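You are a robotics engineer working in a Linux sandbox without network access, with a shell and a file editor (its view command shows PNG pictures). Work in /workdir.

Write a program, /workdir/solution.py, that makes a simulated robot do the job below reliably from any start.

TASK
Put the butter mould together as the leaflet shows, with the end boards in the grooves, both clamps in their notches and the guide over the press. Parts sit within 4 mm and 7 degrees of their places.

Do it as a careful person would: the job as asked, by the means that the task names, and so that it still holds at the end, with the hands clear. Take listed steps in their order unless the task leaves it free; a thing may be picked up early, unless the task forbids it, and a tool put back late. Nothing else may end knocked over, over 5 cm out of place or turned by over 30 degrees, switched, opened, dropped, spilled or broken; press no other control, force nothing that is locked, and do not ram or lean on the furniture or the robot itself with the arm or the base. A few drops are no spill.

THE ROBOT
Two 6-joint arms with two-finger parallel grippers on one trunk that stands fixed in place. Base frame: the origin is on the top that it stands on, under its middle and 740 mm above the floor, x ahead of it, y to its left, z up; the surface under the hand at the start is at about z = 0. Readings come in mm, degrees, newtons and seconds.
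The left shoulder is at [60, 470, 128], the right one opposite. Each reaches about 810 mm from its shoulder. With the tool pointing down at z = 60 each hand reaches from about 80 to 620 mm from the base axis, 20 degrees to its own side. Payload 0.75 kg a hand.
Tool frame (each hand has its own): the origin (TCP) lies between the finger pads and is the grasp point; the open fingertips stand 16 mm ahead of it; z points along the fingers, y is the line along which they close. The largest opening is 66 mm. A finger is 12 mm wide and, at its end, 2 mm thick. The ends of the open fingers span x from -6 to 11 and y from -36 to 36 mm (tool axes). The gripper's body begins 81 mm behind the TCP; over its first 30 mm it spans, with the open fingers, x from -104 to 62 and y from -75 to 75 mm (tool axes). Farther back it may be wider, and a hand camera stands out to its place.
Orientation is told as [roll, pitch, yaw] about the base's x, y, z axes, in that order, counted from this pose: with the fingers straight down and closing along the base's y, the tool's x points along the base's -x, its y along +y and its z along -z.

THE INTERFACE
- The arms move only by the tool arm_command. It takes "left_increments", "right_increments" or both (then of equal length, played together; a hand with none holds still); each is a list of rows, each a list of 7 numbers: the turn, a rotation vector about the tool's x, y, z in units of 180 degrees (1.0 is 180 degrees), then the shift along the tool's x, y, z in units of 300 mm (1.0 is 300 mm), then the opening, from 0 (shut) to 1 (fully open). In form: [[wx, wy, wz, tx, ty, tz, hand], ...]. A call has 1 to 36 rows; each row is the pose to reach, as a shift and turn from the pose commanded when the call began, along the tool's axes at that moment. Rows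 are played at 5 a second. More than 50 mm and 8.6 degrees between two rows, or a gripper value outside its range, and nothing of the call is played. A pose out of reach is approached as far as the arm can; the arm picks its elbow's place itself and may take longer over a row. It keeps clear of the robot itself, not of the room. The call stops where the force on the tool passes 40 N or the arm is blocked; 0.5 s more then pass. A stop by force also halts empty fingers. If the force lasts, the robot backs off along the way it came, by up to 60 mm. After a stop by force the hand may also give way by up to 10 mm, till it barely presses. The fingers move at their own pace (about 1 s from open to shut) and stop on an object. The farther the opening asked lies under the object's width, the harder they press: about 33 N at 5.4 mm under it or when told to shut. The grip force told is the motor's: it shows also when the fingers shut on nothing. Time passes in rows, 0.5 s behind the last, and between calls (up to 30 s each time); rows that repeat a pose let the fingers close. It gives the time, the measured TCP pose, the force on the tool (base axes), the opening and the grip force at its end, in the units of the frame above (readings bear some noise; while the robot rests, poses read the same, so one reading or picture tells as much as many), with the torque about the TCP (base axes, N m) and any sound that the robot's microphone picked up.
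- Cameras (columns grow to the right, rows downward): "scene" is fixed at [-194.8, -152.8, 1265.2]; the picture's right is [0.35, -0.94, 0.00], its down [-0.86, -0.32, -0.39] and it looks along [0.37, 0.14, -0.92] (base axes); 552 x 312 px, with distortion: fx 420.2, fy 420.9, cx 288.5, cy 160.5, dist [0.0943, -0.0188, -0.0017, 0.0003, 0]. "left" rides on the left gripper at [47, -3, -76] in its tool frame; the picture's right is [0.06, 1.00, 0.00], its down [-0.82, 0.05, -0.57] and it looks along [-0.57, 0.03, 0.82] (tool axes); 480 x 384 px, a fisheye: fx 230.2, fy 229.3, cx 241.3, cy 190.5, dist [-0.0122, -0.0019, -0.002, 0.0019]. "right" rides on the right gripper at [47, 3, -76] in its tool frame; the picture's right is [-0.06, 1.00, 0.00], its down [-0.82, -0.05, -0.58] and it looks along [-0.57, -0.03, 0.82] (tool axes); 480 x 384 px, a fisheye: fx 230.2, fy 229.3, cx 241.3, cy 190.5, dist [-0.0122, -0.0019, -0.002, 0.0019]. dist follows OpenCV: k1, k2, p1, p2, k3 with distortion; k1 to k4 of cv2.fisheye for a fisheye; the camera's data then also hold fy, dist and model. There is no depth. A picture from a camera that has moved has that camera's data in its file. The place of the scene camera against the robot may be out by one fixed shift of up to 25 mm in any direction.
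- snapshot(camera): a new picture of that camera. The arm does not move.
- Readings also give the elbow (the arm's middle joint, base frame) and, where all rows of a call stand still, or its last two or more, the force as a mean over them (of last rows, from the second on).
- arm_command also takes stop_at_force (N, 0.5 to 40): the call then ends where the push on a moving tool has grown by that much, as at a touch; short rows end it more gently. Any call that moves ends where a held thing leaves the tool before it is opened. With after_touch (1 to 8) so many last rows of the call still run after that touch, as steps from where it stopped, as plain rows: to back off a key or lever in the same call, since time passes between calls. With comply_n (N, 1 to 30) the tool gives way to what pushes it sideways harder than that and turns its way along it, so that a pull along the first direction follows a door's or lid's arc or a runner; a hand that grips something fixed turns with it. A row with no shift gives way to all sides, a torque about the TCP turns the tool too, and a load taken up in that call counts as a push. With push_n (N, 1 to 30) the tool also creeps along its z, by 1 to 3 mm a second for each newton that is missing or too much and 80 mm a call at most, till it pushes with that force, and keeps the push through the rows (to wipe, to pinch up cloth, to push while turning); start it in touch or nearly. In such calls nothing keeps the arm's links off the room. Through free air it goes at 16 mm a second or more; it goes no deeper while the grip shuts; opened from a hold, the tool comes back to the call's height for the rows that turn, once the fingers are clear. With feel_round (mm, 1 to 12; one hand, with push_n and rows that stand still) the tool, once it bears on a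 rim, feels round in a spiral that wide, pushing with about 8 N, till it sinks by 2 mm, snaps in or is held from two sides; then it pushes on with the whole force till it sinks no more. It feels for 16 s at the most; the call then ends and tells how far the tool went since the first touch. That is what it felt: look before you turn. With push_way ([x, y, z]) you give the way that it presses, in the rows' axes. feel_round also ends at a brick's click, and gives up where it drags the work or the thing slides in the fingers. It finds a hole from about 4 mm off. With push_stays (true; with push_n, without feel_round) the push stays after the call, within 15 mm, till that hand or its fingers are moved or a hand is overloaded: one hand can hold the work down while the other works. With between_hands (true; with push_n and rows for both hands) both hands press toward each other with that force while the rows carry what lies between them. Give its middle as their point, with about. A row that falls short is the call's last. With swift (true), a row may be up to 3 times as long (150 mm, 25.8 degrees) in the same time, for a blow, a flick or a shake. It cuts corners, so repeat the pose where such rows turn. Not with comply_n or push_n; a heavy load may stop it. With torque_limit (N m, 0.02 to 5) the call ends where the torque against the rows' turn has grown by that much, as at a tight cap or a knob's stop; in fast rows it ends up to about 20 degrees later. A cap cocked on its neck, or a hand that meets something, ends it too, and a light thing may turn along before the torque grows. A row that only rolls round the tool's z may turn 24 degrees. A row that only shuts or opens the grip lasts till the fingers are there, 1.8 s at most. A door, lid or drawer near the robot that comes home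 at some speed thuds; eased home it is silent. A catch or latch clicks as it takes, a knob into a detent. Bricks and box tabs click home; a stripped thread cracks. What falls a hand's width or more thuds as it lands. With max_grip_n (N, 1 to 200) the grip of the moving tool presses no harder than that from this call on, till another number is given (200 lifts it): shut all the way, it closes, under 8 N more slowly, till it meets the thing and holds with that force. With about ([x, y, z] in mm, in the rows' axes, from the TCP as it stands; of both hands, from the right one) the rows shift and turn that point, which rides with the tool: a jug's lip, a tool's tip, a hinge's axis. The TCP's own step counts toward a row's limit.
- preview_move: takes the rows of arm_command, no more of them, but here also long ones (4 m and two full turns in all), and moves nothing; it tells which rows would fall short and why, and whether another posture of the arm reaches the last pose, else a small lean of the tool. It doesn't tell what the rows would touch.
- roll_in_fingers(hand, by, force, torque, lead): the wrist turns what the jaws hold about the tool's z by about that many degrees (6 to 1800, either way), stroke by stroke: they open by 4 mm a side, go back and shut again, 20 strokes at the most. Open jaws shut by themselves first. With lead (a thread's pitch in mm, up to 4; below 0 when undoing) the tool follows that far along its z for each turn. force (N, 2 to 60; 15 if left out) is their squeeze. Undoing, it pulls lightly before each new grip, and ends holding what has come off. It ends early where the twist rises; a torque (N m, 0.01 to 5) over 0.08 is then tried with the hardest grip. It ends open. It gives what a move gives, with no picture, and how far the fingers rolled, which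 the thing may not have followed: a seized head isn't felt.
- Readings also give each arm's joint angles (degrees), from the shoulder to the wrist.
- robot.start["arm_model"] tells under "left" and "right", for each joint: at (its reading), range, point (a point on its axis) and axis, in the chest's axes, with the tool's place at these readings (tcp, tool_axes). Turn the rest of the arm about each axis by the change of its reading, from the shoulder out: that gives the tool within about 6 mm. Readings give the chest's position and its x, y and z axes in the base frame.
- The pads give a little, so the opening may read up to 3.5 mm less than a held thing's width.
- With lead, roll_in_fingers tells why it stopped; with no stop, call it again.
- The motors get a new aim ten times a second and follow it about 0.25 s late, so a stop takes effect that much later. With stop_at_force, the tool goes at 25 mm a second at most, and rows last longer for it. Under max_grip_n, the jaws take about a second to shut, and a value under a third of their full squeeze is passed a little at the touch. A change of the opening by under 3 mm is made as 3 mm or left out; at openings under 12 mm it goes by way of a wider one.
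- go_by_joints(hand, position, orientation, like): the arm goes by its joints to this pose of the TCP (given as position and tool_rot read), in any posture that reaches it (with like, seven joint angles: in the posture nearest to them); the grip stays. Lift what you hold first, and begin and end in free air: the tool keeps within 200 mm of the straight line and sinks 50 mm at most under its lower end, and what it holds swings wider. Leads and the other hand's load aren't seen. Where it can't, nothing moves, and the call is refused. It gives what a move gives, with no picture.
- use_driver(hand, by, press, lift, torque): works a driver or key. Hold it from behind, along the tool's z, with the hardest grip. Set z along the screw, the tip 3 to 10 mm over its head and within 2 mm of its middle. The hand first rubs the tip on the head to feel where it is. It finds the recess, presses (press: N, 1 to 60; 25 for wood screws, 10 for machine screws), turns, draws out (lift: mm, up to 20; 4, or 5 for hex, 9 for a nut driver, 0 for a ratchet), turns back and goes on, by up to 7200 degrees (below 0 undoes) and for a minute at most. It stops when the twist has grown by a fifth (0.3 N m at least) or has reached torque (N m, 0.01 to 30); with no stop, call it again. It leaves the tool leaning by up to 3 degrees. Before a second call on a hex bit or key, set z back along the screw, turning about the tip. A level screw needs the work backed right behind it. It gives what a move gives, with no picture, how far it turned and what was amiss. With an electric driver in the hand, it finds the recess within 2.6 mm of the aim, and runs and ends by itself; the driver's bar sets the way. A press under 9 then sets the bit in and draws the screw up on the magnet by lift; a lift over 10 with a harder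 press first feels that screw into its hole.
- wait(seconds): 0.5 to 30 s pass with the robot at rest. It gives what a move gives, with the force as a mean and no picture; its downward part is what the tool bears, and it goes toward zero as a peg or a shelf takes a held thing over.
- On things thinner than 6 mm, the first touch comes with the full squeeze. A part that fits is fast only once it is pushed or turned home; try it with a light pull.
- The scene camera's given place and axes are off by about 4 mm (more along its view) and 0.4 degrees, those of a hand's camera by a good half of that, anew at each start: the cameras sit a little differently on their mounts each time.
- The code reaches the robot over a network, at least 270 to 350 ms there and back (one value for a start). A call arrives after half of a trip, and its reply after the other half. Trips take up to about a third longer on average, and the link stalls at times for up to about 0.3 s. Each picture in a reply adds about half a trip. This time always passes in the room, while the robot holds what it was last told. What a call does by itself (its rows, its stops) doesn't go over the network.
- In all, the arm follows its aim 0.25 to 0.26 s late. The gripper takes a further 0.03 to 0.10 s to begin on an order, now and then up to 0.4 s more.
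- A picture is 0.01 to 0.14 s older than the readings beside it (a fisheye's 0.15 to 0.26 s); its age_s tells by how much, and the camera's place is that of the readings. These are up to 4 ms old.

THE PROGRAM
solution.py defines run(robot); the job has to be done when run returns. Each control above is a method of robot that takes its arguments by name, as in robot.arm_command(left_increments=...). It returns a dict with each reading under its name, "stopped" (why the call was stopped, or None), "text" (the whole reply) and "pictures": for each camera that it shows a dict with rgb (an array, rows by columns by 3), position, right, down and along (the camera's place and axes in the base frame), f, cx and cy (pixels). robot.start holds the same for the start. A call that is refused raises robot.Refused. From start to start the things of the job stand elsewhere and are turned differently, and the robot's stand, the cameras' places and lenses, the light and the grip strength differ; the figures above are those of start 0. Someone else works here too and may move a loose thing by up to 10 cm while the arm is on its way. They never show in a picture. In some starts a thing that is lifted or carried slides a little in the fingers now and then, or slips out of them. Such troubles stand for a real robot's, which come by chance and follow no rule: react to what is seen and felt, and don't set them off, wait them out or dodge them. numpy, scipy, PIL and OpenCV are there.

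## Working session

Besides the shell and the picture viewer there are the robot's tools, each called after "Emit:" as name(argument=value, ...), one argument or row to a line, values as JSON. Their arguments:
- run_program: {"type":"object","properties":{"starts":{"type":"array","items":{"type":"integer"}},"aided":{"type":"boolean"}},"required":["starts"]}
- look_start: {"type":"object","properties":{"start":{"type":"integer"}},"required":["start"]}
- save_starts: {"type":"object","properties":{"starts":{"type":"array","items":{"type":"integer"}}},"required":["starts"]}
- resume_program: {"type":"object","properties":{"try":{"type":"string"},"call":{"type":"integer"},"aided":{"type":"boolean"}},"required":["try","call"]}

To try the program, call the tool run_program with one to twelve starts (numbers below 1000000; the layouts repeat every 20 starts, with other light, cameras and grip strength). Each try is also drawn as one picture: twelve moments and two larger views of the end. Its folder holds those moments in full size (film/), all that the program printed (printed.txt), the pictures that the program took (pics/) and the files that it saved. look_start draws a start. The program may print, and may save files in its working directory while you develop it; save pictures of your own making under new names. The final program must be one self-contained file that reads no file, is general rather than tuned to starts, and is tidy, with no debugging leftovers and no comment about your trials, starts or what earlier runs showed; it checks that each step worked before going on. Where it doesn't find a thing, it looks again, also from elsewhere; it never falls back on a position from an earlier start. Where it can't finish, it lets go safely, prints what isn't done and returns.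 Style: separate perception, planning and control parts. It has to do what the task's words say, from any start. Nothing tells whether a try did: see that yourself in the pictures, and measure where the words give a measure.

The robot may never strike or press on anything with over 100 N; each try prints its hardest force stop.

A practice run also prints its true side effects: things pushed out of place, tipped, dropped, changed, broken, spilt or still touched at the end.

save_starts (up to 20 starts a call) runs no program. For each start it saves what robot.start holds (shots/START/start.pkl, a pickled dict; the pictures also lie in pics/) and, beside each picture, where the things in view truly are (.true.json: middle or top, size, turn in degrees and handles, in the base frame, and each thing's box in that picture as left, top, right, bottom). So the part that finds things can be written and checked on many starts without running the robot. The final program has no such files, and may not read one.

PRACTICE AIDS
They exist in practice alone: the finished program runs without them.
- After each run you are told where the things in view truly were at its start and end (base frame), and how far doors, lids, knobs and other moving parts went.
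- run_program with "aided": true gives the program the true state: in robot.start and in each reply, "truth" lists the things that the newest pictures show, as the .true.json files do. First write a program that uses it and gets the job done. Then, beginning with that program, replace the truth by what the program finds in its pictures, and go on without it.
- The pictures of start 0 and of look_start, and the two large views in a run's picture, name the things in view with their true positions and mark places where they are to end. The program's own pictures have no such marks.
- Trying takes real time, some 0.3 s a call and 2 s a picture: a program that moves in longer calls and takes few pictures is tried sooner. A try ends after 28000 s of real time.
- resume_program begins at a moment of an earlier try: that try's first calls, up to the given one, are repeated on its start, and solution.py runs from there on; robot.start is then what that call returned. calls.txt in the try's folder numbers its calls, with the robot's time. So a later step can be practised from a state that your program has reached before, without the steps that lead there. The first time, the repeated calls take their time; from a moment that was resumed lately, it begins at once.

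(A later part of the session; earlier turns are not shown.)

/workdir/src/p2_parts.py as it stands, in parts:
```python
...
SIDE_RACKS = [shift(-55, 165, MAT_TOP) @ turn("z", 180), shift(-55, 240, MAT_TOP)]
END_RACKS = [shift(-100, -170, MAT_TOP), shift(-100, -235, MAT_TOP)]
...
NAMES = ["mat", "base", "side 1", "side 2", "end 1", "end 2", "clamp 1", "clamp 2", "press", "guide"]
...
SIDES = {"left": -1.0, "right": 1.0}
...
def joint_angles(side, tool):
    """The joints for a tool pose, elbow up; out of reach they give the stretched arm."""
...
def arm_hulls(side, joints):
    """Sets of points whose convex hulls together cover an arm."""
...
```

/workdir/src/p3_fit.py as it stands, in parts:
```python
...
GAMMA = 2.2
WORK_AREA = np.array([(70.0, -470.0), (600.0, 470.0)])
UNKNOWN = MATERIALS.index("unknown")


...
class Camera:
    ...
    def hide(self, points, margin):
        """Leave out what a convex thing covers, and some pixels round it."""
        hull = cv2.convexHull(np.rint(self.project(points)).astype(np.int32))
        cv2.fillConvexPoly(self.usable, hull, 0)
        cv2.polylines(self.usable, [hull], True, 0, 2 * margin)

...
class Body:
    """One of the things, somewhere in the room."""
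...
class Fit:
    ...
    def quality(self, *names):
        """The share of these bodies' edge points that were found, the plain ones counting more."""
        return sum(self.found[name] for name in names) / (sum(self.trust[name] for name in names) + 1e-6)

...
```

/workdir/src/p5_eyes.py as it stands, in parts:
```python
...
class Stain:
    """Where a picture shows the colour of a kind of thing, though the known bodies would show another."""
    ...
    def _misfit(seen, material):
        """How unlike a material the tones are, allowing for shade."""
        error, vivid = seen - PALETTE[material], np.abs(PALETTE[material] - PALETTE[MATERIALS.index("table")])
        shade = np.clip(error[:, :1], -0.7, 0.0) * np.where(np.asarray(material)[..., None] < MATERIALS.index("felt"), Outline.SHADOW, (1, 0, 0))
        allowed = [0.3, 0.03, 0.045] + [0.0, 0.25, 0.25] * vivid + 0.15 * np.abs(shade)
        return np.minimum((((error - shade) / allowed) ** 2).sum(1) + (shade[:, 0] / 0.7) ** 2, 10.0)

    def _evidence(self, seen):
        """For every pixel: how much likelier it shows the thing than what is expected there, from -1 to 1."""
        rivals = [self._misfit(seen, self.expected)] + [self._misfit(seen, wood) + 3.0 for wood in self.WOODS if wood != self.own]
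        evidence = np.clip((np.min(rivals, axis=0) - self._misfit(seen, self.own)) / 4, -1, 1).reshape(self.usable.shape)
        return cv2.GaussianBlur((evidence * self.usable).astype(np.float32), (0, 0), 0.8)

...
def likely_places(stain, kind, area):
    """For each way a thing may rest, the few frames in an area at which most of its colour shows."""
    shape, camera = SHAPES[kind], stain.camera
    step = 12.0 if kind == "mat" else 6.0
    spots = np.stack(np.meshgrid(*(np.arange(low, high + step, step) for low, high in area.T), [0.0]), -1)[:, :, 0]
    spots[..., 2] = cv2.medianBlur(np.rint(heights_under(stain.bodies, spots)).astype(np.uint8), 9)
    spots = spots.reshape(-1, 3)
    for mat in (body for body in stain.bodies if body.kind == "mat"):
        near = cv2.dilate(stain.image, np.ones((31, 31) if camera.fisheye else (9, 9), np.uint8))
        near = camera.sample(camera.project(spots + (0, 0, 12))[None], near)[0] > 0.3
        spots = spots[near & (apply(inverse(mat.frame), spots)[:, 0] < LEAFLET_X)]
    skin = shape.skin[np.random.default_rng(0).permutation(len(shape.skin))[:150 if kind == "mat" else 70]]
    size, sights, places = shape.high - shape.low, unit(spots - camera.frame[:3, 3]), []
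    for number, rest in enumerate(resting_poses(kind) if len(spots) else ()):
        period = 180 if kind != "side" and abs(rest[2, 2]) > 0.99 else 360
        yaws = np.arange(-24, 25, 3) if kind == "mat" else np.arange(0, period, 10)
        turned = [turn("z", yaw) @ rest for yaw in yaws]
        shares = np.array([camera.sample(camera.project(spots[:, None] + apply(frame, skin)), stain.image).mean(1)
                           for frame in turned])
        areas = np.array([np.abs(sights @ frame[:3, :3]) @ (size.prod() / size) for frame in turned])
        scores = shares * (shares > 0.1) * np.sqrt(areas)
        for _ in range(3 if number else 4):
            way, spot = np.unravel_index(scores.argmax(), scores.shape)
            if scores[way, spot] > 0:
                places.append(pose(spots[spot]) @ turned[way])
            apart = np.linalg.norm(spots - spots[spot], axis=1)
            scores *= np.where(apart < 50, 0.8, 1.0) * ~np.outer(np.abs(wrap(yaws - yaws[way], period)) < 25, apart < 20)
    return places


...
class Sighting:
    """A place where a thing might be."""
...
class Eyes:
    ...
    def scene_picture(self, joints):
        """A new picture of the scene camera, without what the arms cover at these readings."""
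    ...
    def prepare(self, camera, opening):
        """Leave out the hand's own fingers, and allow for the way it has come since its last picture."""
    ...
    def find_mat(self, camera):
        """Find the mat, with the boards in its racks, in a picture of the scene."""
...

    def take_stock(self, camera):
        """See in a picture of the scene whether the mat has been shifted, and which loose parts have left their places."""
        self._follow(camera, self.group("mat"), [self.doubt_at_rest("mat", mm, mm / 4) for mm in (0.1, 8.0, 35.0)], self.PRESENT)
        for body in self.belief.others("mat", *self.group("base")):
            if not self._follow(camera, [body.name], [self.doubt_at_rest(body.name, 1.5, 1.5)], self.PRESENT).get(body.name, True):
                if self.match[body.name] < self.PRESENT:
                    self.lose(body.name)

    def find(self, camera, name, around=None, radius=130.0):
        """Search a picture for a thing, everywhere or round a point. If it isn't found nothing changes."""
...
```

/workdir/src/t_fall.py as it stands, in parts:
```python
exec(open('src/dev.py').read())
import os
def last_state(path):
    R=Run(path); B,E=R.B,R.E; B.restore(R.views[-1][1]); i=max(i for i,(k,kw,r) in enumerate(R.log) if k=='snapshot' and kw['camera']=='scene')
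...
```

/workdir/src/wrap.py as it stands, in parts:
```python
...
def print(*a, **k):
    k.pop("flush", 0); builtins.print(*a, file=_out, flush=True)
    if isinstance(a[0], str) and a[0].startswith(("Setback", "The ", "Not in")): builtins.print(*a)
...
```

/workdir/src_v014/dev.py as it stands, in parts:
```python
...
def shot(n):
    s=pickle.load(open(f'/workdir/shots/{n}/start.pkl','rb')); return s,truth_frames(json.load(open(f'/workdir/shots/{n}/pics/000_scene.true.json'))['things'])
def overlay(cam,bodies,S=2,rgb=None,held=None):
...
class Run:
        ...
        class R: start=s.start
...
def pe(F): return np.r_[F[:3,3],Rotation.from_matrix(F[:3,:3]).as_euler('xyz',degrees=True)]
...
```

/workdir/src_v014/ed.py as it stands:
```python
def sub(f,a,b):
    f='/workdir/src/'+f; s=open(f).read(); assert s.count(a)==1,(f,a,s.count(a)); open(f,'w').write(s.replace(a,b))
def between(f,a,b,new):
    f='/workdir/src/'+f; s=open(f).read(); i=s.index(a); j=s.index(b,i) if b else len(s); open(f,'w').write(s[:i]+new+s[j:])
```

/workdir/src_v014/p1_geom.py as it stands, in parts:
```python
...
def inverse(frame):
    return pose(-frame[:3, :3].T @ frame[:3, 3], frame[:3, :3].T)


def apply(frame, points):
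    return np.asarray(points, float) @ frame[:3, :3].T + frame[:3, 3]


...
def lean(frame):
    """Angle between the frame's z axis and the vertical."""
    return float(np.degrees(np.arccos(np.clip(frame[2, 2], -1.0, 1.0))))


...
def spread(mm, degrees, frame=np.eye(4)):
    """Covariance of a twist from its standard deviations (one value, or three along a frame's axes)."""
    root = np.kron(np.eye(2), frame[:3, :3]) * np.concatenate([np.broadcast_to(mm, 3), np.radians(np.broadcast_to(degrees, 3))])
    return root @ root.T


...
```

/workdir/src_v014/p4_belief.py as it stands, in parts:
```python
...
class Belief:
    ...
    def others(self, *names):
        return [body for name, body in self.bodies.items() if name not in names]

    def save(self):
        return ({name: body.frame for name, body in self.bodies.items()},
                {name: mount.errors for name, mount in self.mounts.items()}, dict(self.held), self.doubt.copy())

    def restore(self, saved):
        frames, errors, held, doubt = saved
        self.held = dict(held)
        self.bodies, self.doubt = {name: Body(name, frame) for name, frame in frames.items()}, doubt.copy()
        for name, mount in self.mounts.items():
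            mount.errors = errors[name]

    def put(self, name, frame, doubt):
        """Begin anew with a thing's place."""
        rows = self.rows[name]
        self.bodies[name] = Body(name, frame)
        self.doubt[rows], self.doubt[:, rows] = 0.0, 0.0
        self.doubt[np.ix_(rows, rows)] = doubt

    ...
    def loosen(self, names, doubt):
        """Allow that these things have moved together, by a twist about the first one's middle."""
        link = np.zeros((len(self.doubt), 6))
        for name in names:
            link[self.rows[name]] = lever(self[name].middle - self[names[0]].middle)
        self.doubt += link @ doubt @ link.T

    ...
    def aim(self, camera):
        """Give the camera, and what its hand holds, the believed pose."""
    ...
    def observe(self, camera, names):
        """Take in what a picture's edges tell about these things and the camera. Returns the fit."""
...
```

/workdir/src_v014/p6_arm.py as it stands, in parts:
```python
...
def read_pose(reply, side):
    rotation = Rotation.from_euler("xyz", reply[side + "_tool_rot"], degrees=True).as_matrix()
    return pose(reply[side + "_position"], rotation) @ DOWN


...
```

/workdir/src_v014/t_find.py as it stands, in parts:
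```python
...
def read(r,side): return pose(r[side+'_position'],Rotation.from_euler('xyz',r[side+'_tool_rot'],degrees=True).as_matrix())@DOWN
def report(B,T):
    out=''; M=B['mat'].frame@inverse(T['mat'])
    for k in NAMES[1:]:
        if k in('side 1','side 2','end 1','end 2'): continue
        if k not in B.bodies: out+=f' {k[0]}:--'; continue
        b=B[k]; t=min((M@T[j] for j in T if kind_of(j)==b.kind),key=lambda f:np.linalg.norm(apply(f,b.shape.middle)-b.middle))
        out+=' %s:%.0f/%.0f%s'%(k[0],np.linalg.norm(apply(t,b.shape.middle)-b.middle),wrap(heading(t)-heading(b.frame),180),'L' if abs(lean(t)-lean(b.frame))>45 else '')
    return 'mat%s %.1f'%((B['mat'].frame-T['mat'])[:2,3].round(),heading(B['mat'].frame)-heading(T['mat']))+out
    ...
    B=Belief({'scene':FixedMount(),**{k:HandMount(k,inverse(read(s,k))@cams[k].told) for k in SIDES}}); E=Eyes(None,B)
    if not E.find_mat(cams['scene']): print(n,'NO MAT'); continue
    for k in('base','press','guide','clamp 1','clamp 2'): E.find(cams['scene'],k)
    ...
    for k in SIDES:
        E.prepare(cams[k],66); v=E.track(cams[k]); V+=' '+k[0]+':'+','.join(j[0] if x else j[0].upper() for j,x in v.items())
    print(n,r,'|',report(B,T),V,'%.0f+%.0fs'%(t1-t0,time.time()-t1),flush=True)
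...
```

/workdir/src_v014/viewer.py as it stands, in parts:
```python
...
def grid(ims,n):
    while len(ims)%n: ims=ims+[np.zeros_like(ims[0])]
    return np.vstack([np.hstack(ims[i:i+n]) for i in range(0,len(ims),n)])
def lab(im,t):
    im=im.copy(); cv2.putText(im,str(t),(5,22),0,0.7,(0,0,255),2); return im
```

```bash
cd /workdir; export OMP_NUM_THREADS=1; python3 - <<'EOF'
s=open('src/t_find.py').read()
s=s.replace("    if not E.find_mat(cams['scene'])","    B.aim(cams['scene'])\n    for side in SIDES:\n        for pts in arm_hulls(side,joint_angles(side,read(s,side))):\n            if apply(inverse(cams['scene'].frame),pts)[:,2].min()>0 and '-m' in os.environ.get('M',''): cams['scene'].hide(pts,2)\n    if not E.find_mat(cams['scene'])").replace("ims=[]","import os\nims=[]")
s=s.replace("E.prepare(cams[k],66)","cams[k].told=read(s,k); E.prepare(cams[k],66)")
open('src/t_find.py','w').write(s)
EOF
cat src/t_sc.py; ls runs | tail -50; (M=-m timeout 560 python3 src/t_find.py 0 1 2 3 4 5 6 7 8 9 > /tmp/p1.txt 2>&1 &) ; M=-m timeout 560 python3 src/t_find.py 10 11 12 13 14 15 16 17 18 19; sleep 10; cat /tmp/p1.txt
```

```text
exec(open('src/dev.py').read())
ims=[]
for path in sys.argv[1:]:
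    R=Run(path)
    for i,(k,kw,r) in enumerate(R.log):
        if k=='snapshot' and kw['camera']=='scene':
            p=r['pictures']['scene']; im=cv2.resize(np.ascontiguousarray(p['rgb'][...,::-1])[50:270,80:480],None,fx=2,fy=2,interpolation=cv2.INTER_CUBIC); ims.append(lab(im,f'{path} {i}')); break
cv2.imwrite('view/a.png',grid(ims,2))
002_start10
003_start10
004_start10
005_start10
006_start10
007_start10
008_start15
009_start1
009_start15
009_start4
010_start21
010_start30
010_start31
010_start35
010_start36
010_start39
011_start41
011_start43
011_start55
011_start59
012_start60
012_start62
012_start65
012_start66
012_start67
012_start68
013_start62
013_start65
013_start66
013_start69
014_start70
014_start71
014_start72
014_start73
014_start74
014_start76
014_start77
014_start78
015_start21
015_start22
015_start25
015_start27
10 NO MAT
11 NO MAT
12 mat[ -4. -21.] -0.2 b:-- c:5/0 c:5/1 p:-- g:-- | mat[ -4. -14.] -0.1 b:-- c:1/0 c:2/0 p:-- g:--  l:m,s,s,e,e,C,c r:m,c,c 16+1s
13 mat[-11. -25.] -0.2 b:-- c:16/1L c:4/0 p:-- g:-- | mat[-11. -17.] 0.0 b:-- c:16/1L c:9/1 p:-- g:--  l:m,s,s,C r:m,c 11+1s
14 NO MAT
15 mat[-10. -67.] 0.4 b:72/0 c:68/-0 c:-- p:197/86L g:71/2 | mat[ -9. -65.] 0.6 b:72/0 c:68/-0 c:-- p:197/86L g:71/4  l:M,S,S,P,g r:M,S,s,e,E,G 14+3s
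16 mat[-10. -18.] 0.4 b:-- c:6/1 c:-- p:-- g:99/31L | mat[ -6. -11.] 0.5 b:-- c:11/0 c:-- p:-- g:99/31L  l:m,s,s,G r:m,s,s,e,e,c 12+1s
17 mat[  2. -32.] -0.7 b:1/0 c:3/2 c:7/-3 p:26/-1L g:1/-1 | mat[  0. -25.] -0.4 b:1/0 c:3/2 c:5/-0 p:26/-0L g:1/0  l:m,s,s,e,P,g,c r:m,g,c 16+1s
18 mat[ -5. -17.] -0.4 b:2/0 c:-- c:-- p:80/-6L g:1/-0 | mat[ -5. -13.] -0.5 b:2/0 c:-- c:-- p:81/-6L g:1/0  l:m,s,s,e,e,g r:m,s,s,e,e,g 13+1s
19 mat[-10. -35.] -0.1 b:8/-0 c:1/1 c:1/2 p:-- g:0/1 | mat[ -8. -27.] -0.1 b:1/-0 c:1/1 c:1/1 p:-- g:1/1  l:m,s,s,e,b,g r:m,s,s,e,e,b,g,c 14+2s
0 mat[-20. -91.] 0.2 b:72/1 c:86/-0 c:68/-1 p:81/-3 g:74/1 | mat[-22. -89.] 0.1 b:74/0 c:83/-1 c:67/0 p:81/-3 g:74/0  l:m,S,s,b,g,c r:M,S,s,e,E,b,g,c,c 18+4s
1 mat[-12.   1.] -0.3 b:1/-0 c:2/-0 c:-- p:5/0 g:4/1 | mat[-9.  0.] -0.4 b:1/-0 c:2/-0 c:-- p:4/0 g:1/0  l:m,s,s,e,g,c r:m,s,e,e,g,c 11+1s
2 mat[4. 1.] 0.9 b:1/0 c:1/1 c:-- p:-- g:3/1 | mat[2. 2.] 0.8 b:2/0 c:1/1 c:-- p:-- g:0/-0  l:m,s,s,e,e,g,c r:m,s,s,e,e,c 9+1s
3 NO MAT
4 NO MAT
5 mat[21.  3.] 0.5 b:1/-0 c:12/1L c:-- p:-- g:-- | mat[12.  3.] 0.6 b:0/0 c:14/0L c:-- p:-- g:--  l:m,s,s,e,b,C r:m,s,s,e,e,b,c 9+2s
6 mat[ 11. -31.] -0.1 b:2/-0 c:1/-0 c:-- p:75/-57L g:1/-0 | mat[  8. -24.] 0.2 b:2/-0 c:1/-0 c:-- p:75/-57L g:1/0  l:m,s,s,e,b,g r:m,s,s,e,e,b,g,c 11+2s
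7 mat[-2. -3.] -0.2 b:1/-0 c:5/0 c:-- p:-- g:6/2 | mat[-2. -1.] -0.2 b:1/-0 c:1/-1 c:-- p:-- g:5/1  l:m,s,s,e,g r:m,s,s,e,e,g,c 16+1s
8 mat[  25. -122.] 0.8 b:103/-0 c:125/0 c:-- p:99/0L g:102/2 | mat[  25. -122.] 0.8 b:103/-0 c:125/0 c:-- p:99/0L g:102/2  l:M,S,S,E,P,G r:M,S,s,E,E,C 16+2s
9 mat[-2. 11.] -0.1 b:3/-0 c:2/1 c:1/1 p:52/1L g:7/-2L | mat[-1.  9.] -0.1 b:3/-0 c:2/2 c:1/0 p:52/1L g:3/1L  l:m,s,s,e,e,P,c r:m,s,e,e,c,g,c 11+1s
```

```bash
cd /workdir; export OMP_NUM_THREADS=1; cat > src/t_first.py <<'EOF'
exec(open('src/dev.py').read())
exec(open('src/t_find.py').read().split('import os')[0].split('\n',2)[2])
ims=[]
for path in sys.argv[1:]:
    n=int(path.split('start')[1])%20; _,T=shot(n); R=Run(path); t0=time.time()
    for i,(k,kw,r) in enumerate(R.log):
        if k=='snapshot' and kw['camera']=='scene': break
    else: continue
    class Rb:
        def snapshot(s,camera): return R.log[i][2]
    E,B=R.E,R.B; E.robot=Rb(); j=i
    while R.log[j][0]=='snapshot': j-=1
    cam=E.scene_picture({s:joint_angles(s,read_pose(R.log[j][2],s)) for s in SIDES})
    if not E.find_mat(cam): print(path,'NO MAT'); continue
    for k in NAMES:
        if k not in B.bodies: E.find(cam,k)
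    print(path,n,i,report(B,T),'%.0fs'%(time.time()-t0),flush=True)
    B.aim(cam); ims.append(lab(overlay(cam,B.others())[60:560,140:980],path))
if len(ims)<=4: cv2.imwrite('view/a.png',grid(ims,2))
EOF
(timeout 570 python3 src/t_first.py 014_start70 014_start71 014_start72 014_start73 014_start74 014_start76 014_start77 014_start78 013_start69 013_start62 013_start65 013_start66 > /tmp/p1.txt 2>&1 &) ; timeout 570 python3 src/t_first.py 012_start60 012_start67 012_start68 011_start41 011_start43 011_start55 011_start59 009_start4 015_start21 015_start22 015_start25 015_start27; sleep 15; cat /tmp/p1.txt
```

```text
012_start60 0 3 mat[11. -1.] 0.6 b:2/1 c:2/0 c:5/1 p:7/1 g:2/0 14s
012_start67 7 3 mat[-14. -15.] -0.2 b:0/-0 c:3/-1 c:1/-0 p:5/3 g:2/-0 17s
012_start68 8 3 mat[ -7. -21.] 0.2 b:1/0 c:6/1 c:6/1 p:7/1 g:3/1 14s
011_start41 1 3 mat[-8.  3.] -0.4 b:1/0 c:2/0 c:2/-1 p:10/-0 g:2/-1 14s
011_start43 3 3 mat[-10.   5.] 1.6 b:3/0 c:3/0 c:2/1 p:6/2 g:1/1 11s
011_start55 15 3 mat[11.  3.] -0.2 b:1/1 c:1/-1 c:1/0 p:12/-0 g:2/1 14s
011_start59 19 3 mat[-5. -8.] 0.1 b:1/-0 c:2/0 c:2/1 p:5/2 g:7/0 17s
009_start4 4 3 mat[-20.  -1.] 1.3 b:3/1 c:4/0 c:5/1 p:4/1 g:1/0 16s
015_start21 1 3 mat[ -8. -12.] -0.4 b:1/0 c:5/-0 c:2/0 p:4/0 g:5/0 13s
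015_start22 2 3 mat[6. 4.] 0.8 b:1/0 c:1/1 c:2/-0 p:4/2 g:1/0 13s
015_start25 5 3 mat[-4.  8.] -0.1 b:1/-0 c:3/-1 c:1/-1 p:5/0 g:3/1 13s
015_start27 7 3 mat[ 3. -2.] 0.0 b:2/-1 c:5/1 c:10/0 p:-- g:1/0 15s
014_start70 NO MAT
014_start71 11 3 mat[ 20. -28.] -3.3 b:6/-1 c:7/-2 c:5/-5 p:6/-1 g:5/-2 16s
014_start72 12 3 mat[-17.  29.] 1.0 b:2/1 c:5/3 c:5/-0 p:37/-13L g:2/-1 15s
014_start73 13 3 mat[ -1. -14.] 0.3 b:2/-0 c:2/1 c:3/0 p:5/0 g:4/0 15s
014_start74 NO MAT
014_start76 16 3 mat[ -4. -24.] 0.5 b:1/1 c:7/1 c:6/-0L p:11/2 g:3/-0 17s
014_start77 17 3 mat[ 3. -5.] -0.4 b:1/0 c:3/4 c:2/0 p:3/-0 g:2/-1 12s
014_start78 18 3 mat[ 14. -36.] 0.2 b:2/0 c:1/-1 c:2/0 p:5/1 g:4/1 13s
013_start69 9 3 mat[  1. -21.] 0.6 b:3/0 c:5/1 c:1/-0 p:4/2 g:3/1 14s
013_start62 2 3 mat[ -13. -104.] -1.0 b:-- c:84/-0 c:85/1 p:-- g:262/-47L 20s
013_start65 5 3 mat[ 4. 20.] 0.2 b:2/-0 c:7/-0 c:4/1 p:3/-1 g:2/1 13s
013_start66 6 3 mat[-17.   2.] 0.5 b:1/-0 c:1/-1 c:3/-2 p:1/2 g:5/1 12s
```

```bash
cd /workdir; export OMP_NUM_THREADS=1; sed -n 1,110p src_v014/p5_eyes.py | grep -n "def \|class " ; sed -n '/^def likely_places/,/^def find_lens/p' src_v014/p5_eyes.py; sed -n '/def find_mat/,/def follow_mat/p' src_v014/p5_eyes.py; cat > src/t_mat.py <<'EOF'
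exec(open('src/dev.py').read())
ims=[]
for path in sys.argv[1:]:
    n=int(path.split('start')[1])%20; _,T=shot(n); R=Run(path); t0=time.time()
    for i,(k,kw,r) in enumerate(R.log):
        if k=='snapshot' and kw['camera']=='scene': break
    class Rb:
        def snapshot(s,camera): return R.log[i][2]
    E,B=R.E,R.B; E.robot=Rb(); j=i
    while R.log[j][0]=='snapshot': j-=1
    cam=E.scene_picture({s:joint_angles(s,read_pose(R.log[j][2],s)) for s in SIDES})
    st=Stain(cam,[],'mat')
    print(path,pe(T['mat']),[pe(f)[[0,1,5]] for f in likely_places(st,'mat',np.array([(180.0,-160.0),(470.0,160.0)]))])
    ims+=[lab(overlay(cam,[Body('mat',T['mat'])],1),path),cv2.cvtColor((st.image*127+128).astype(np.uint8),cv2.COLOR_GRAY2BGR)]
cv2.imwrite('view/a.png',grid(ims,2))
EOF
python3 src/t_mat.py 014_start70 014_start74 013_start62 014_start71
```

```text
8:def resting_poses(kind):
17:def ways_to_sit(kind):
28:def colour_evidence(camera, bodies, material):
44:    def misfit(tone):
53:def likely_places(camera, bodies, kind, area, count=4):
88:def find_lens(camera, told_lens):
97:class Eyes:
106:    def __init__(self, robot, belief):
def likely_places(camera, bodies, kind, area, count=4):
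    """The places where most of a thing's colour shows, as (share from -1 to 1, frame), the best first."""
    shape = SHAPES[kind]
    evidence = colour_evidence(camera, bodies, "felt" if kind == "mat" else MATERIALS[shape.material[0]])
    step = 12.0 if kind == "mat" else 6.0
    spots = np.stack(np.meshgrid(*(np.arange(low, high, step) for low, high in area.T), [0.0]), -1).reshape(-1, 3)
    for mat in (body for body in bodies if body.kind == "mat"):
        spots[:, 2] = MAT_TOP * (np.abs(apply(inverse(mat.frame), spots)[:, :2]) < MAT_HALF).all(1)
    if kind != "mat":
        near = cv2.dilate(evidence, np.ones((9, 9), np.uint8) if not camera.fisheye else np.ones((31, 31), np.uint8))
        spots = spots[camera.sample(camera.project(spots + (0, 0, shape.middle[2] / 2))[None], near)[0] > 0.3]
    if not len(spots):
        return []
    skin = shape.skin[np.random.default_rng(0).permutation(len(shape.skin))[:150 if kind == "mat" else 70]]
    frames, scores = [], []
    for rest, period in resting_poses(kind):
        for yaw in range(-24, 25, 3) if kind == "mat" else range(0, period, 10):
            frames.append(turn("z", yaw) @ rest)
            scores.append(camera.sample(camera.project(spots[:, None] + apply(frames[-1], skin)), evidence).mean(1))
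    scores, places = np.array(scores), []
    for flat in np.argsort(-scores, axis=None)[:600]:
        turned, spot = np.unravel_index(flat, scores.shape)
        frame = pose(spots[spot]) @ frames[turned]
        own = apply(frame, skin)
        if any(np.linalg.norm(own.mean(0) - apply(other, skin).mean(0)) < 20 and abs(lean(frame) - lean(other)) < 45
               and abs(wrap(heading(frame) - heading(other), 360 if lean(frame) > 45 or kind == "side" else 180)) < 25
               for _, other in places):
            continue
        if all(body.shape.gap(apply(inverse(body.frame), own)) > -5 for body in bodies if body.kind != "mat"):
            places.append((float(scores[turned, spot]), frame))
            if len(places) == count:
                break
    return places


def find_lens(camera, told_lens):
    def find_mat(self, camera):
        """Find the mat, with the boards in its racks, in a picture of the scene."""
        belief, saved = self.belief, self.belief.save()
        for _, frame in likely_places(camera, [], "mat", np.array([(180.0, -160.0), (470.0, 160.0)]), 3):
            belief.put("mat", frame, spread(0.1, 0.02))
            for kind, racks in (("side", SIDE_RACKS), ("end", END_RACKS)):
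                for number, rack in enumerate(racks, 1):
                    belief.put(f"{kind} {number}", frame @ rack, spread((1.0, 0.4, 0.2), (0.2, 0.05, 0.3)))
            belief.loosen(list(belief.bodies), spread((16.0, 16.0, 0.1), (0.02, 0.02, 2.0)))
            if belief.observe(camera, list(belief.bodies)).quality("mat") > 0.4:
                self.firm = set(belief.bodies)
                return True
            belief.restore(saved)
        return False

    def follow_mat(self, camera):
014_start70 [338.  -13.    0.5   0.    0.   -2. ] []
014_start74 [341.  -21.    0.5   0.    0.    0. ] [array([ 384., -160.,  -24.]), array([ 444., -148.,   -3.]), array([ 348., -160.,  -15.]), array([ 468., -160.,    6.])]
013_start62 [306.   -8.    0.5   0.    0.   -6. ] [array([ 288., -112.,    6.]), array([300., -16.,  -3.]), array([288., -76.,  -6.])]
014_start71 [346.   -9.    0.5   0.    0.   -1. ] [array([348., -64., -15.]), array([ 372., -136.,    3.]), array([336., -88., -15.]), array([360., -40.,   0.])]
```

View /workdir/view/a.png

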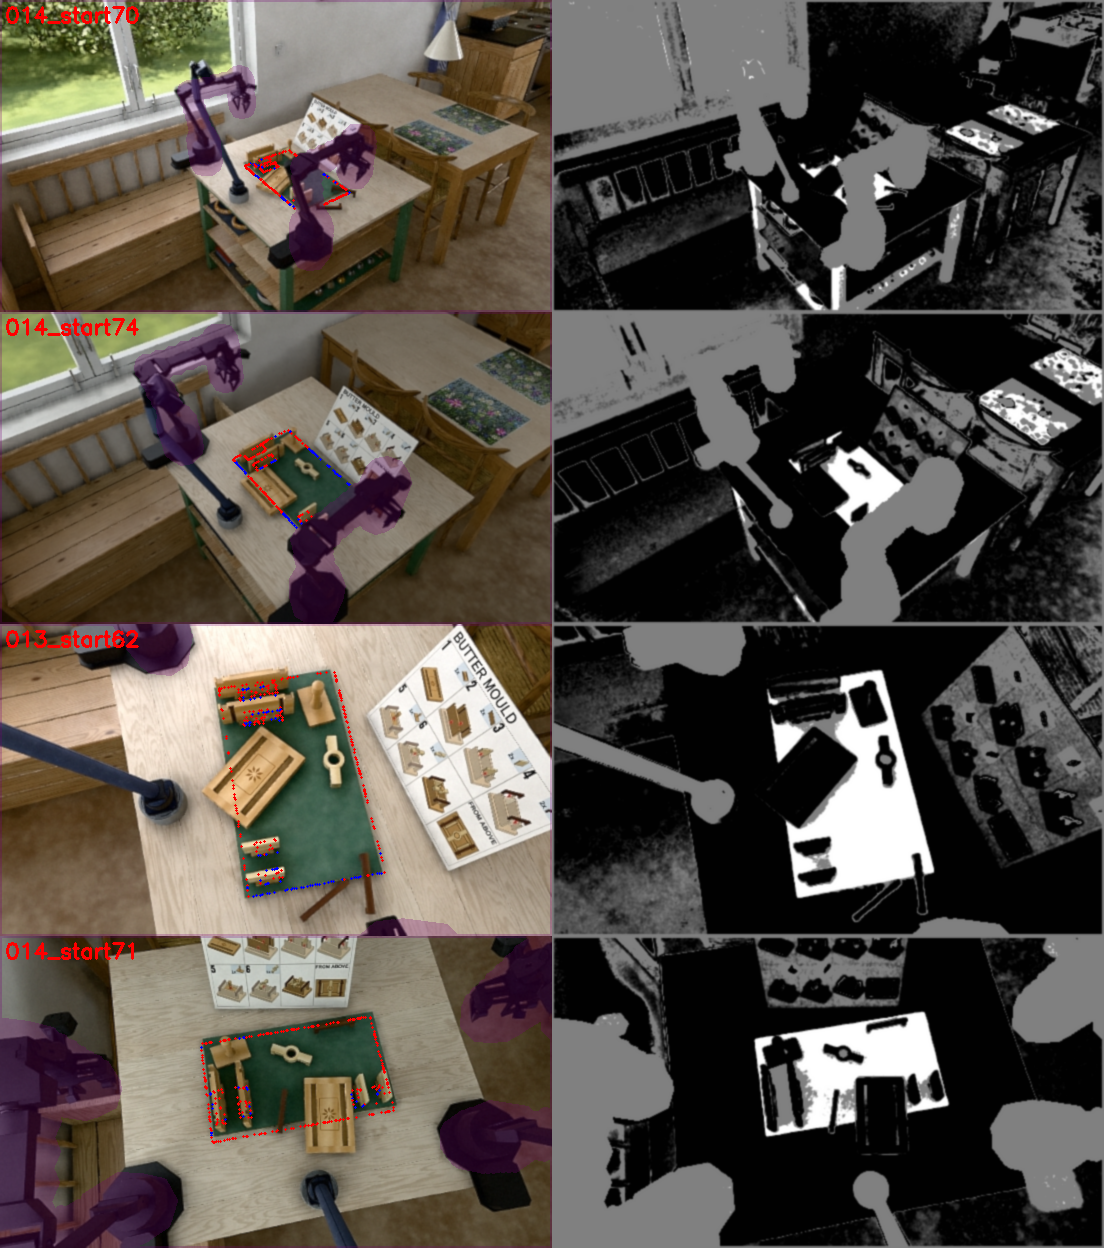

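```bash
cd /workdir; export OMP_NUM_THREADS=1; python3 - <<'EOF'
exec(open('src/ed.py').read())
sub('p5_eyes.py','''        evidence = np.clip((np.min(rivals, axis=0) - self._misfit(seen, self.own)) / 4, -1, 1).reshape(self.usable.shape)
''','''        least = -1.0 if self.own in self.WOODS else -0.15       # much of the mat's felt is covered
        evidence = np.clip((np.min(rivals, axis=0) - self._misfit(seen, self.own)) / 4, least, 1).reshape(self.usable.shape)
''')
between('p5_eyes.py','    def find_mat(self, camera):','    def take_stock','''    def find_mat(self, camera):
        """Search a picture for the mat, with the boards in its racks."""
        belief, saved = self.belief, self.belief.save()

        def attempt(frame):
            belief.put("mat", frame, spread(0.1, 0.02))
            for kind, racks in (("side", SIDE_RACKS), ("end", END_RACKS)):
                for number, rack in enumerate(racks, 1):
                    belief.put(f"{kind} {number}", frame @ rack, spread((1.0, 0.4, 0.2), (0.2, 0.05, 0.3)))
            belief.loosen(list(belief.bodies), spread((16.0, 16.0, 0.1), (0.02, 0.02, 2.0)))
            fit = belief.observe(camera, list(belief.bodies))
            sighting = Sighting(fit.quality(*belief.bodies), fit.quality("mat"), 1.0, belief["mat"].frame, belief.save())
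            belief.restore(saved)
            belief.aim(camera)
            return sighting

        belief.aim(camera)
        sightings = [attempt(frame) for frame in likely_places(Stain(camera, [], "mat"), "mat", MAT_AREA)]
        sightings += [attempt(each.frame) for each in sorted(sightings, key=lambda each: -each.merit)[:2]]
        sightings = [each for each in sightings if each.share > self.PRESENT]
        if sightings:
            belief.restore(max(sightings, key=lambda each: each.merit).belief)
            self.firm = set(belief.bodies)
        return bool(sightings)

''')
sub('p3_fit.py','''WORK_AREA = np.array([(70.0, -470.0), (600.0, 470.0)])
''','''WORK_AREA = np.array([(70.0, -470.0), (600.0, 470.0)])
MAT_AREA = np.array([(180.0, -160.0), (470.0, 160.0)])         # where the mat's middle is looked for
''')
sub('p5_eyes.py',"skin = shape.skin[np.random.default_rng(0).permutation(len(shape.skin))[:150 if kind == \"mat\" else 70]]","skin = shape.skin[np.random.default_rng(0).permutation(len(shape.skin))[:400 if kind == \"mat\" else 70]]")
sub('p5_eyes.py',"scores = shares * (shares > 0.1) * np.sqrt(areas)","scores = shares * (shares > 0.1) * areas ** (1.0 if kind == \"mat\" else 0.5)")
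EOF
cat src/ed.py; sed -i 's/    print(path,n,i,report(B,T)/    print(path,n,i,report(B,T)/' src/t_first.py
(timeout 570 python3 src/t_first.py 014_start70 014_start71 014_start72 014_start73 014_start74 014_start76 014_start77 014_start78 013_start69 013_start62 013_start65 013_start66 > /tmp/p1.txt 2>&1 &) ; timeout 570 python3 src/t_first.py 012_start60 012_start67 012_start68 011_start41 011_start43 011_start55 011_start59 009_start4 015_start21 015_start22 015_start25 015_start27; sleep 15; cat /tmp/p1.txt
```

```text
def sub(f,a,b):
    f='/workdir/src/'+f; s=open(f).read(); assert s.count(a)==1,(f,a,s.count(a)); open(f,'w').write(s.replace(a,b))
def between(f,a,b,new):
    f='/workdir/src/'+f; s=open(f).read(); i=s.index(a); j=s.index(b,i) if b else len(s); open(f,'w').write(s[:i]+new+s[j:])
012_start60 0 3 mat[24.  2.] 0.9 b:2/1 c:2/0 c:6/1 p:7/1 g:2/0 12s
012_start67 7 3 mat[-14. -15.] -0.2 b:0/-0 c:3/-1 c:1/-0 p:5/3 g:2/-0 13s
012_start68 8 3 mat[ -7. -21.] 0.2 b:1/0 c:6/1 c:6/1 p:7/1 g:3/1 13s
011_start41 1 3 mat[  3. -16.] -0.3 b:1/0 c:2/0 c:1/-1 p:39/-13L g:2/-1 13s
011_start43 3 3 mat[6. 6.] 0.8 b:1/0 c:3/0 c:2/1 p:2/1 g:8/1 13s
011_start55 15 3 mat[11.  3.] -0.2 b:1/1 c:1/-1 c:1/0 p:12/-0 g:2/1 13s
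011_start59 19 3 mat[ 8. 18.] 2.9 b:3/-0 c:2/-0 c:2/1 p:5/1 g:1/0 16s
009_start4 4 3 mat[-16.  -1.] 0.3 b:2/1 c:4/0 c:2/-0 p:4/1 g:3/1 15s
015_start21 1 3 mat[ -8. -12.] -0.4 b:1/0 c:5/-0 c:2/0 p:4/0 g:5/0 15s
015_start22 2 3 mat[14. -6.] 0.3 b:1/0 c:2/-0 c:1/1 p:4/2 g:1/0 13s
015_start25 5 3 mat[-15.  20.] -0.1 b:0/-0 c:3/-0 c:1/-1 p:5/0 g:4/0 18s
015_start27 7 3 mat[ 1. -6.] 0.0 b:3/-1 c:1/1 c:12/0 p:-- g:1/0 18s
014_start70 10 3 mat[ -1. -24.] -0.7 b:8/-0 c:9/-5 c:-- p:3/-6 g:-- 17s
014_start71 11 3 mat[  5. -10.] -0.1 b:1/-0 c:0/-1 c:3/-5 p:53/-2L g:1/-1 13s
014_start72 12 3 mat[-17.  29.] 1.0 b:2/1 c:5/3 c:5/-0 p:37/-13L g:2/-1 15s
014_start73 13 3 mat[-1.  6.] 0.6 b:2/-0 c:3/0 c:5/1 p:5/0 g:7/1 14s
014_start74 14 3 mat[-11.   7.] -1.2 b:12/-1 c:-- c:-- p:8/-9 g:3/1 11s
014_start76 16 3 mat[-8. -1.] 0.1 b:1/1 c:6/-1 c:5/-0L p:10/2 g:2/1 14s
014_start77 17 3 mat[30. -1.] 0.5 b:1/0 c:3/3 c:2/0 p:2/-0 g:2/-1 14s
014_start78 18 3 mat[26.  9.] 2.5 b:3/0 c:3/-0 c:3/0 p:6/1 g:5/0 17s
013_start69 9 3 mat[10. -9.] 1.5 b:6/0 c:5/1 c:1/-0 p:4/1 g:1/1 14s
013_start62 2 3 mat[-9.  5.] 0.6 b:3/0 c:7/1 c:5/0 p:2/1 g:1/-0 16s
013_start65 5 3 mat[-3. -9.] -0.1 b:1/-0 c:7/-0 c:4/0 p:3/-1 g:2/1 18s
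013_start66 6 3 mat[ 6. -4.] 1.0 b:2/-0 c:2/0 c:1/-1 p:1/1 g:2/0 15s
```

```bash
cd /workdir; export OMP_NUM_THREADS=1; python3 src/t_mat.py 011_start59 014_start78 014_start77 013_start69; python3 src/t_first.py 011_start41 014_start71 014_start72 015_start27
```

```text
011_start59 [345.   -5.    0.5   0.    0.    0. ] [array([348., -28.,  -3.]), array([384.,   8.,  12.]), array([372., -76., -12.]), array([408., -40.,   6.])]
014_start78 [325.   81.    0.5   0.    0.   -5. ] [array([336.,  56.,  -6.]), array([324.,  -4.,  -9.]), array([336., 116.,  -6.]), array([384.,  80.,   6.])]
014_start77 [343.  -43.    0.5   0.    0.   -1. ] [array([348., -76.,  -3.]), array([408., -64.,   6.]), array([ 420., -124.,  -24.]), array([ 348., -148.,   -3.])]
013_start69 [344.   -4.    0.5   0.    0.   -2. ] [array([348., -40.,  -3.]), array([348.,  20.,  -3.]), array([408., -28.,   6.]), array([ 336., -100.,   -9.])]
011_start41 1 3 mat[  3. -16.] -0.3 b:1/0 c:2/0 c:1/-1 p:39/-13L g:2/-1 14s
014_start71 11 3 mat[  5. -10.] -0.1 b:1/-0 c:0/-1 c:3/-5 p:53/-2L g:1/-1 13s
014_start72 12 3 mat[-17.  29.] 1.0 b:2/1 c:5/3 c:5/-0 p:37/-13L g:2/-1 15s
015_start27 7 3 mat[ 1. -6.] 0.0 b:3/-1 c:1/1 c:12/0 p:-- g:1/0 19s
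```

View /workdir/view/a.png

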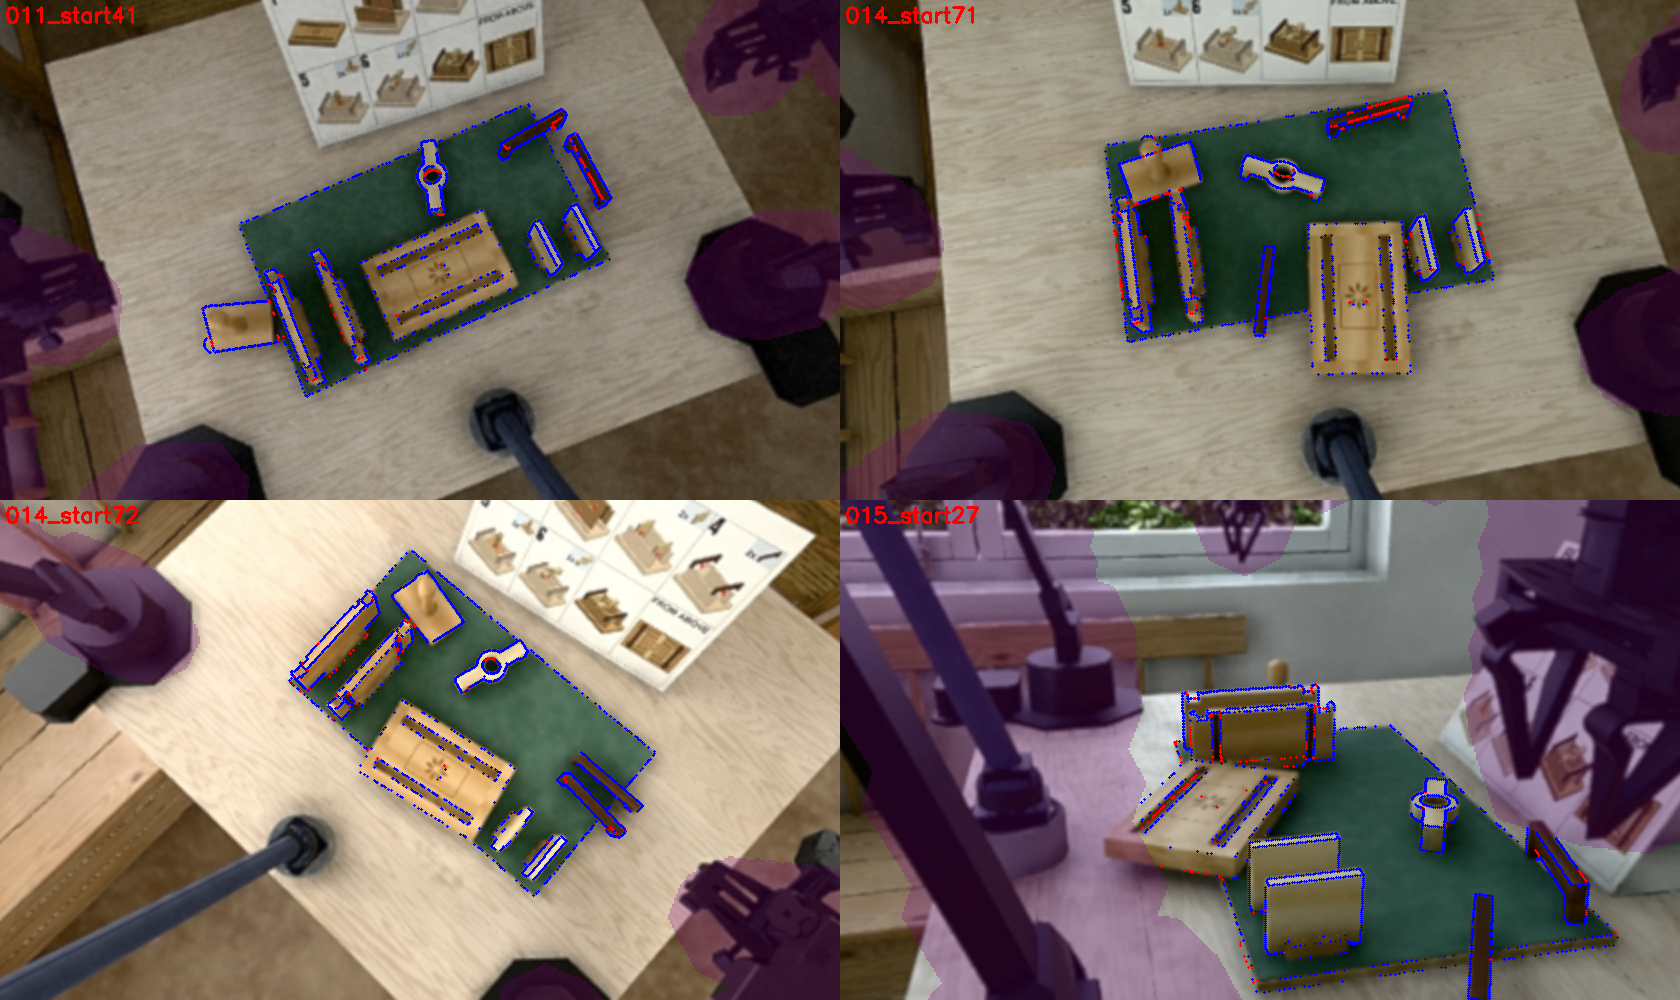

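```bash
cd /workdir; export OMP_NUM_THREADS=1; python3 - <<'EOF'
exec(open('src/ed.py').read())
sub('p5_eyes.py','''        sightings += [attempt(each.frame) for each in sorted(sightings, key=lambda each: -each.merit)[:2]]
        sightings = [each for each in sightings if each.share > self.PRESENT]
        if sightings:
            belief.restore(max(sightings, key=lambda each: each.merit).belief)
            self.firm = set(belief.bodies)
        return bool(sightings)
''','''        for count in (2, 2, 1):
            sightings = [attempt(each.frame) for each in sorted(sightings, key=lambda each: -each.merit)[:count]]
        if not sightings or sightings[0].share < self.PRESENT:
            return False
        belief.restore(sightings[0].belief)
        self.firm = set(belief.bodies)
        return True
''')
EOF
cat > /tmp/t.py <<'EOF'
src=open('/workdir/src/t_first.py').read()
src=src.replace("ims=[]\n","""ims=[]
_S=Sighting
def Sighting(*a):
    s=_S(*a)
    if 'press' in a[4][0] and np.allclose(a[4][0]['press'],s.frame) and s.share>0.5: print('   m%.0f sh%.2f cv%.2f lean%.0f'%(s.merit,s.share,s.cover,lean(s.frame)),pe(s.frame)[:3])
    return s
""",1)
exec(src)
EOF
python3 /tmp/t.py 011_start41 014_start71 014_start72 011_start59 014_start78
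```

```text
   m540 sh0.90 cv0.88 lean5 [305.09 314.62  -2.12]
   m547 sh0.91 cv0.88 lean7 [305.1  313.33   0.66]
   m335 sh0.76 cv0.74 lean6 [302.12 315.6    0.96]
   m227 sh0.67 cv0.60 lean10 [308.6  309.18   3.49]
   m159 sh0.65 cv0.63 lean3 [293.5  268.17  -1.39]
   m198 sh0.72 cv0.40 lean30 [276.51 247.75  72.17]
   m233 sh0.67 cv0.61 lean0 [309.77 329.83  -0.1 ]
   m86 sh0.53 cv0.31 lean109 [288.01 297.1   42.18]
   m77 sh0.60 cv0.17 lean101 [289.95 297.28  41.08]
   m465 sh0.85 cv0.85 lean127 [292.65 290.6   54.98]
   m429 sh0.82 cv0.84 lean127 [290.27 289.52  58.04]
   m386 sh0.79 cv0.78 lean119 [287.13 287.5   51.46]
   m409 sh0.84 cv0.75 lean114 [286.78 284.86  47.15]
   m544 sh0.90 cv0.89 lean5 [306.24 315.19  -3.69]
   m444 sh0.85 cv0.81 lean128 [298.5  295.61  51.46]
011_start41 1 3 mat[ 19. -22.] -0.2 b:1/0 c:2/0 c:1/-1 p:5/0 g:2/-1 20s
   m483 sh0.85 cv0.78 lean0 [447.14 157.09  10.81]
   m487 sh0.85 cv0.78 lean0 [448.94 158.23  10.81]
   m413 sh0.82 cv0.72 lean116 [429.4  155.26  48.59]
   m97 sh0.52 cv0.41 lean96 [448.31 155.47  36.38]
   m482 sh0.85 cv0.77 lean0 [449.08 157.97  10.61]
   m481 sh0.85 cv0.78 lean0 [448.58 157.73  10.61]
   m510 sh0.89 cv0.78 lean121 [432.31 153.64  42.89]
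014_start71 11 3 mat[  6. -19.] -0.3 b:1/-0 c:0/-1 c:3/-5 p:53/-3L g:1/-1 16s
   m422 sh0.96 cv0.69 lean0 [424.41 129.43  10.81]
   m427 sh0.96 cv0.70 lean0 [425.78 130.72  10.82]
   m67 sh0.51 cv0.37 lean41 [388.27  95.14  64.68]
   m20 sh0.51 cv-0.04 lean98 [421.8  125.24  42.96]
   m145 sh0.65 cv0.59 lean130 [413.72  98.86  76.17]
   m134 sh0.63 cv0.55 lean75 [414.66  99.92  82.78]
   m414 sh0.96 cv0.67 lean125 [409.92 110.49  61.93]
014_start72 12 3 mat[-1.  3.] 0.3 b:1/1 c:6/1 c:4/-0 p:2/-0 g:3/-1 15s
   m606 sh0.87 cv0.80 lean0 [452.77 186.65  10.9 ]
   m182 sh0.52 cv0.66 lean6 [441.41 183.53  10.19]
   m42 sh0.59 cv0.29 lean116 [418.3  174.04  55.35]
   m186 sh0.55 cv0.58 lean76 [431.51 183.95  71.49]
   m194 sh0.60 cv0.65 lean97 [434.83 183.61  33.64]
   m434 sh0.81 cv0.71 lean111 [437.04 182.26  40.07]
   m114 sh0.52 cv0.34 lean112 [422.87 159.37  59.08]
   m603 sh0.88 cv0.82 lean2 [456.6  187.9    5.53]
   m359 sh0.75 cv0.77 lean109 [438.32 182.71  31.59]
   m163 sh0.59 cv0.57 lean95 [439.58 182.92  26.27]
011_start59 19 3 mat[-6.  5.] 0.4 b:0/-0 c:1/-0 c:4/3 p:5/1 g:1/-0 16s
   m556 sh0.89 cv0.79 lean0 [464.85 252.09  10.89]
   m607 sh0.93 cv0.84 lean1 [465.52 252.45   6.42]
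   m130 sh0.58 cv0.62 lean95 [453.57 251.2   35.99]
   m152 sh0.54 cv0.56 lean76 [442.49 249.1   75.51]
   m457 sh0.84 cv0.75 lean114 [445.08 246.39  49.26]
   m527 sh0.89 cv0.76 lean118 [446.66 247.05  46.54]
   m32 sh0.53 cv0.38 lean118 [424.88 241.29  64.94]
   m106 sh0.52 cv0.38 lean77 [433.44 230.67  84.99]
   m125 sh0.56 cv0.40 lean106 [426.98 226.74  56.6 ]
   m613 sh0.94 cv0.81 lean3 [467.78 252.46   8.45]
   m561 sh0.92 cv0.78 lean118 [448.63 247.12  41.16]
014_start78 18 3 mat[12. -5.] 0.4 b:1/0 c:2/-1 c:2/0 p:5/1 g:4/1 15s
```

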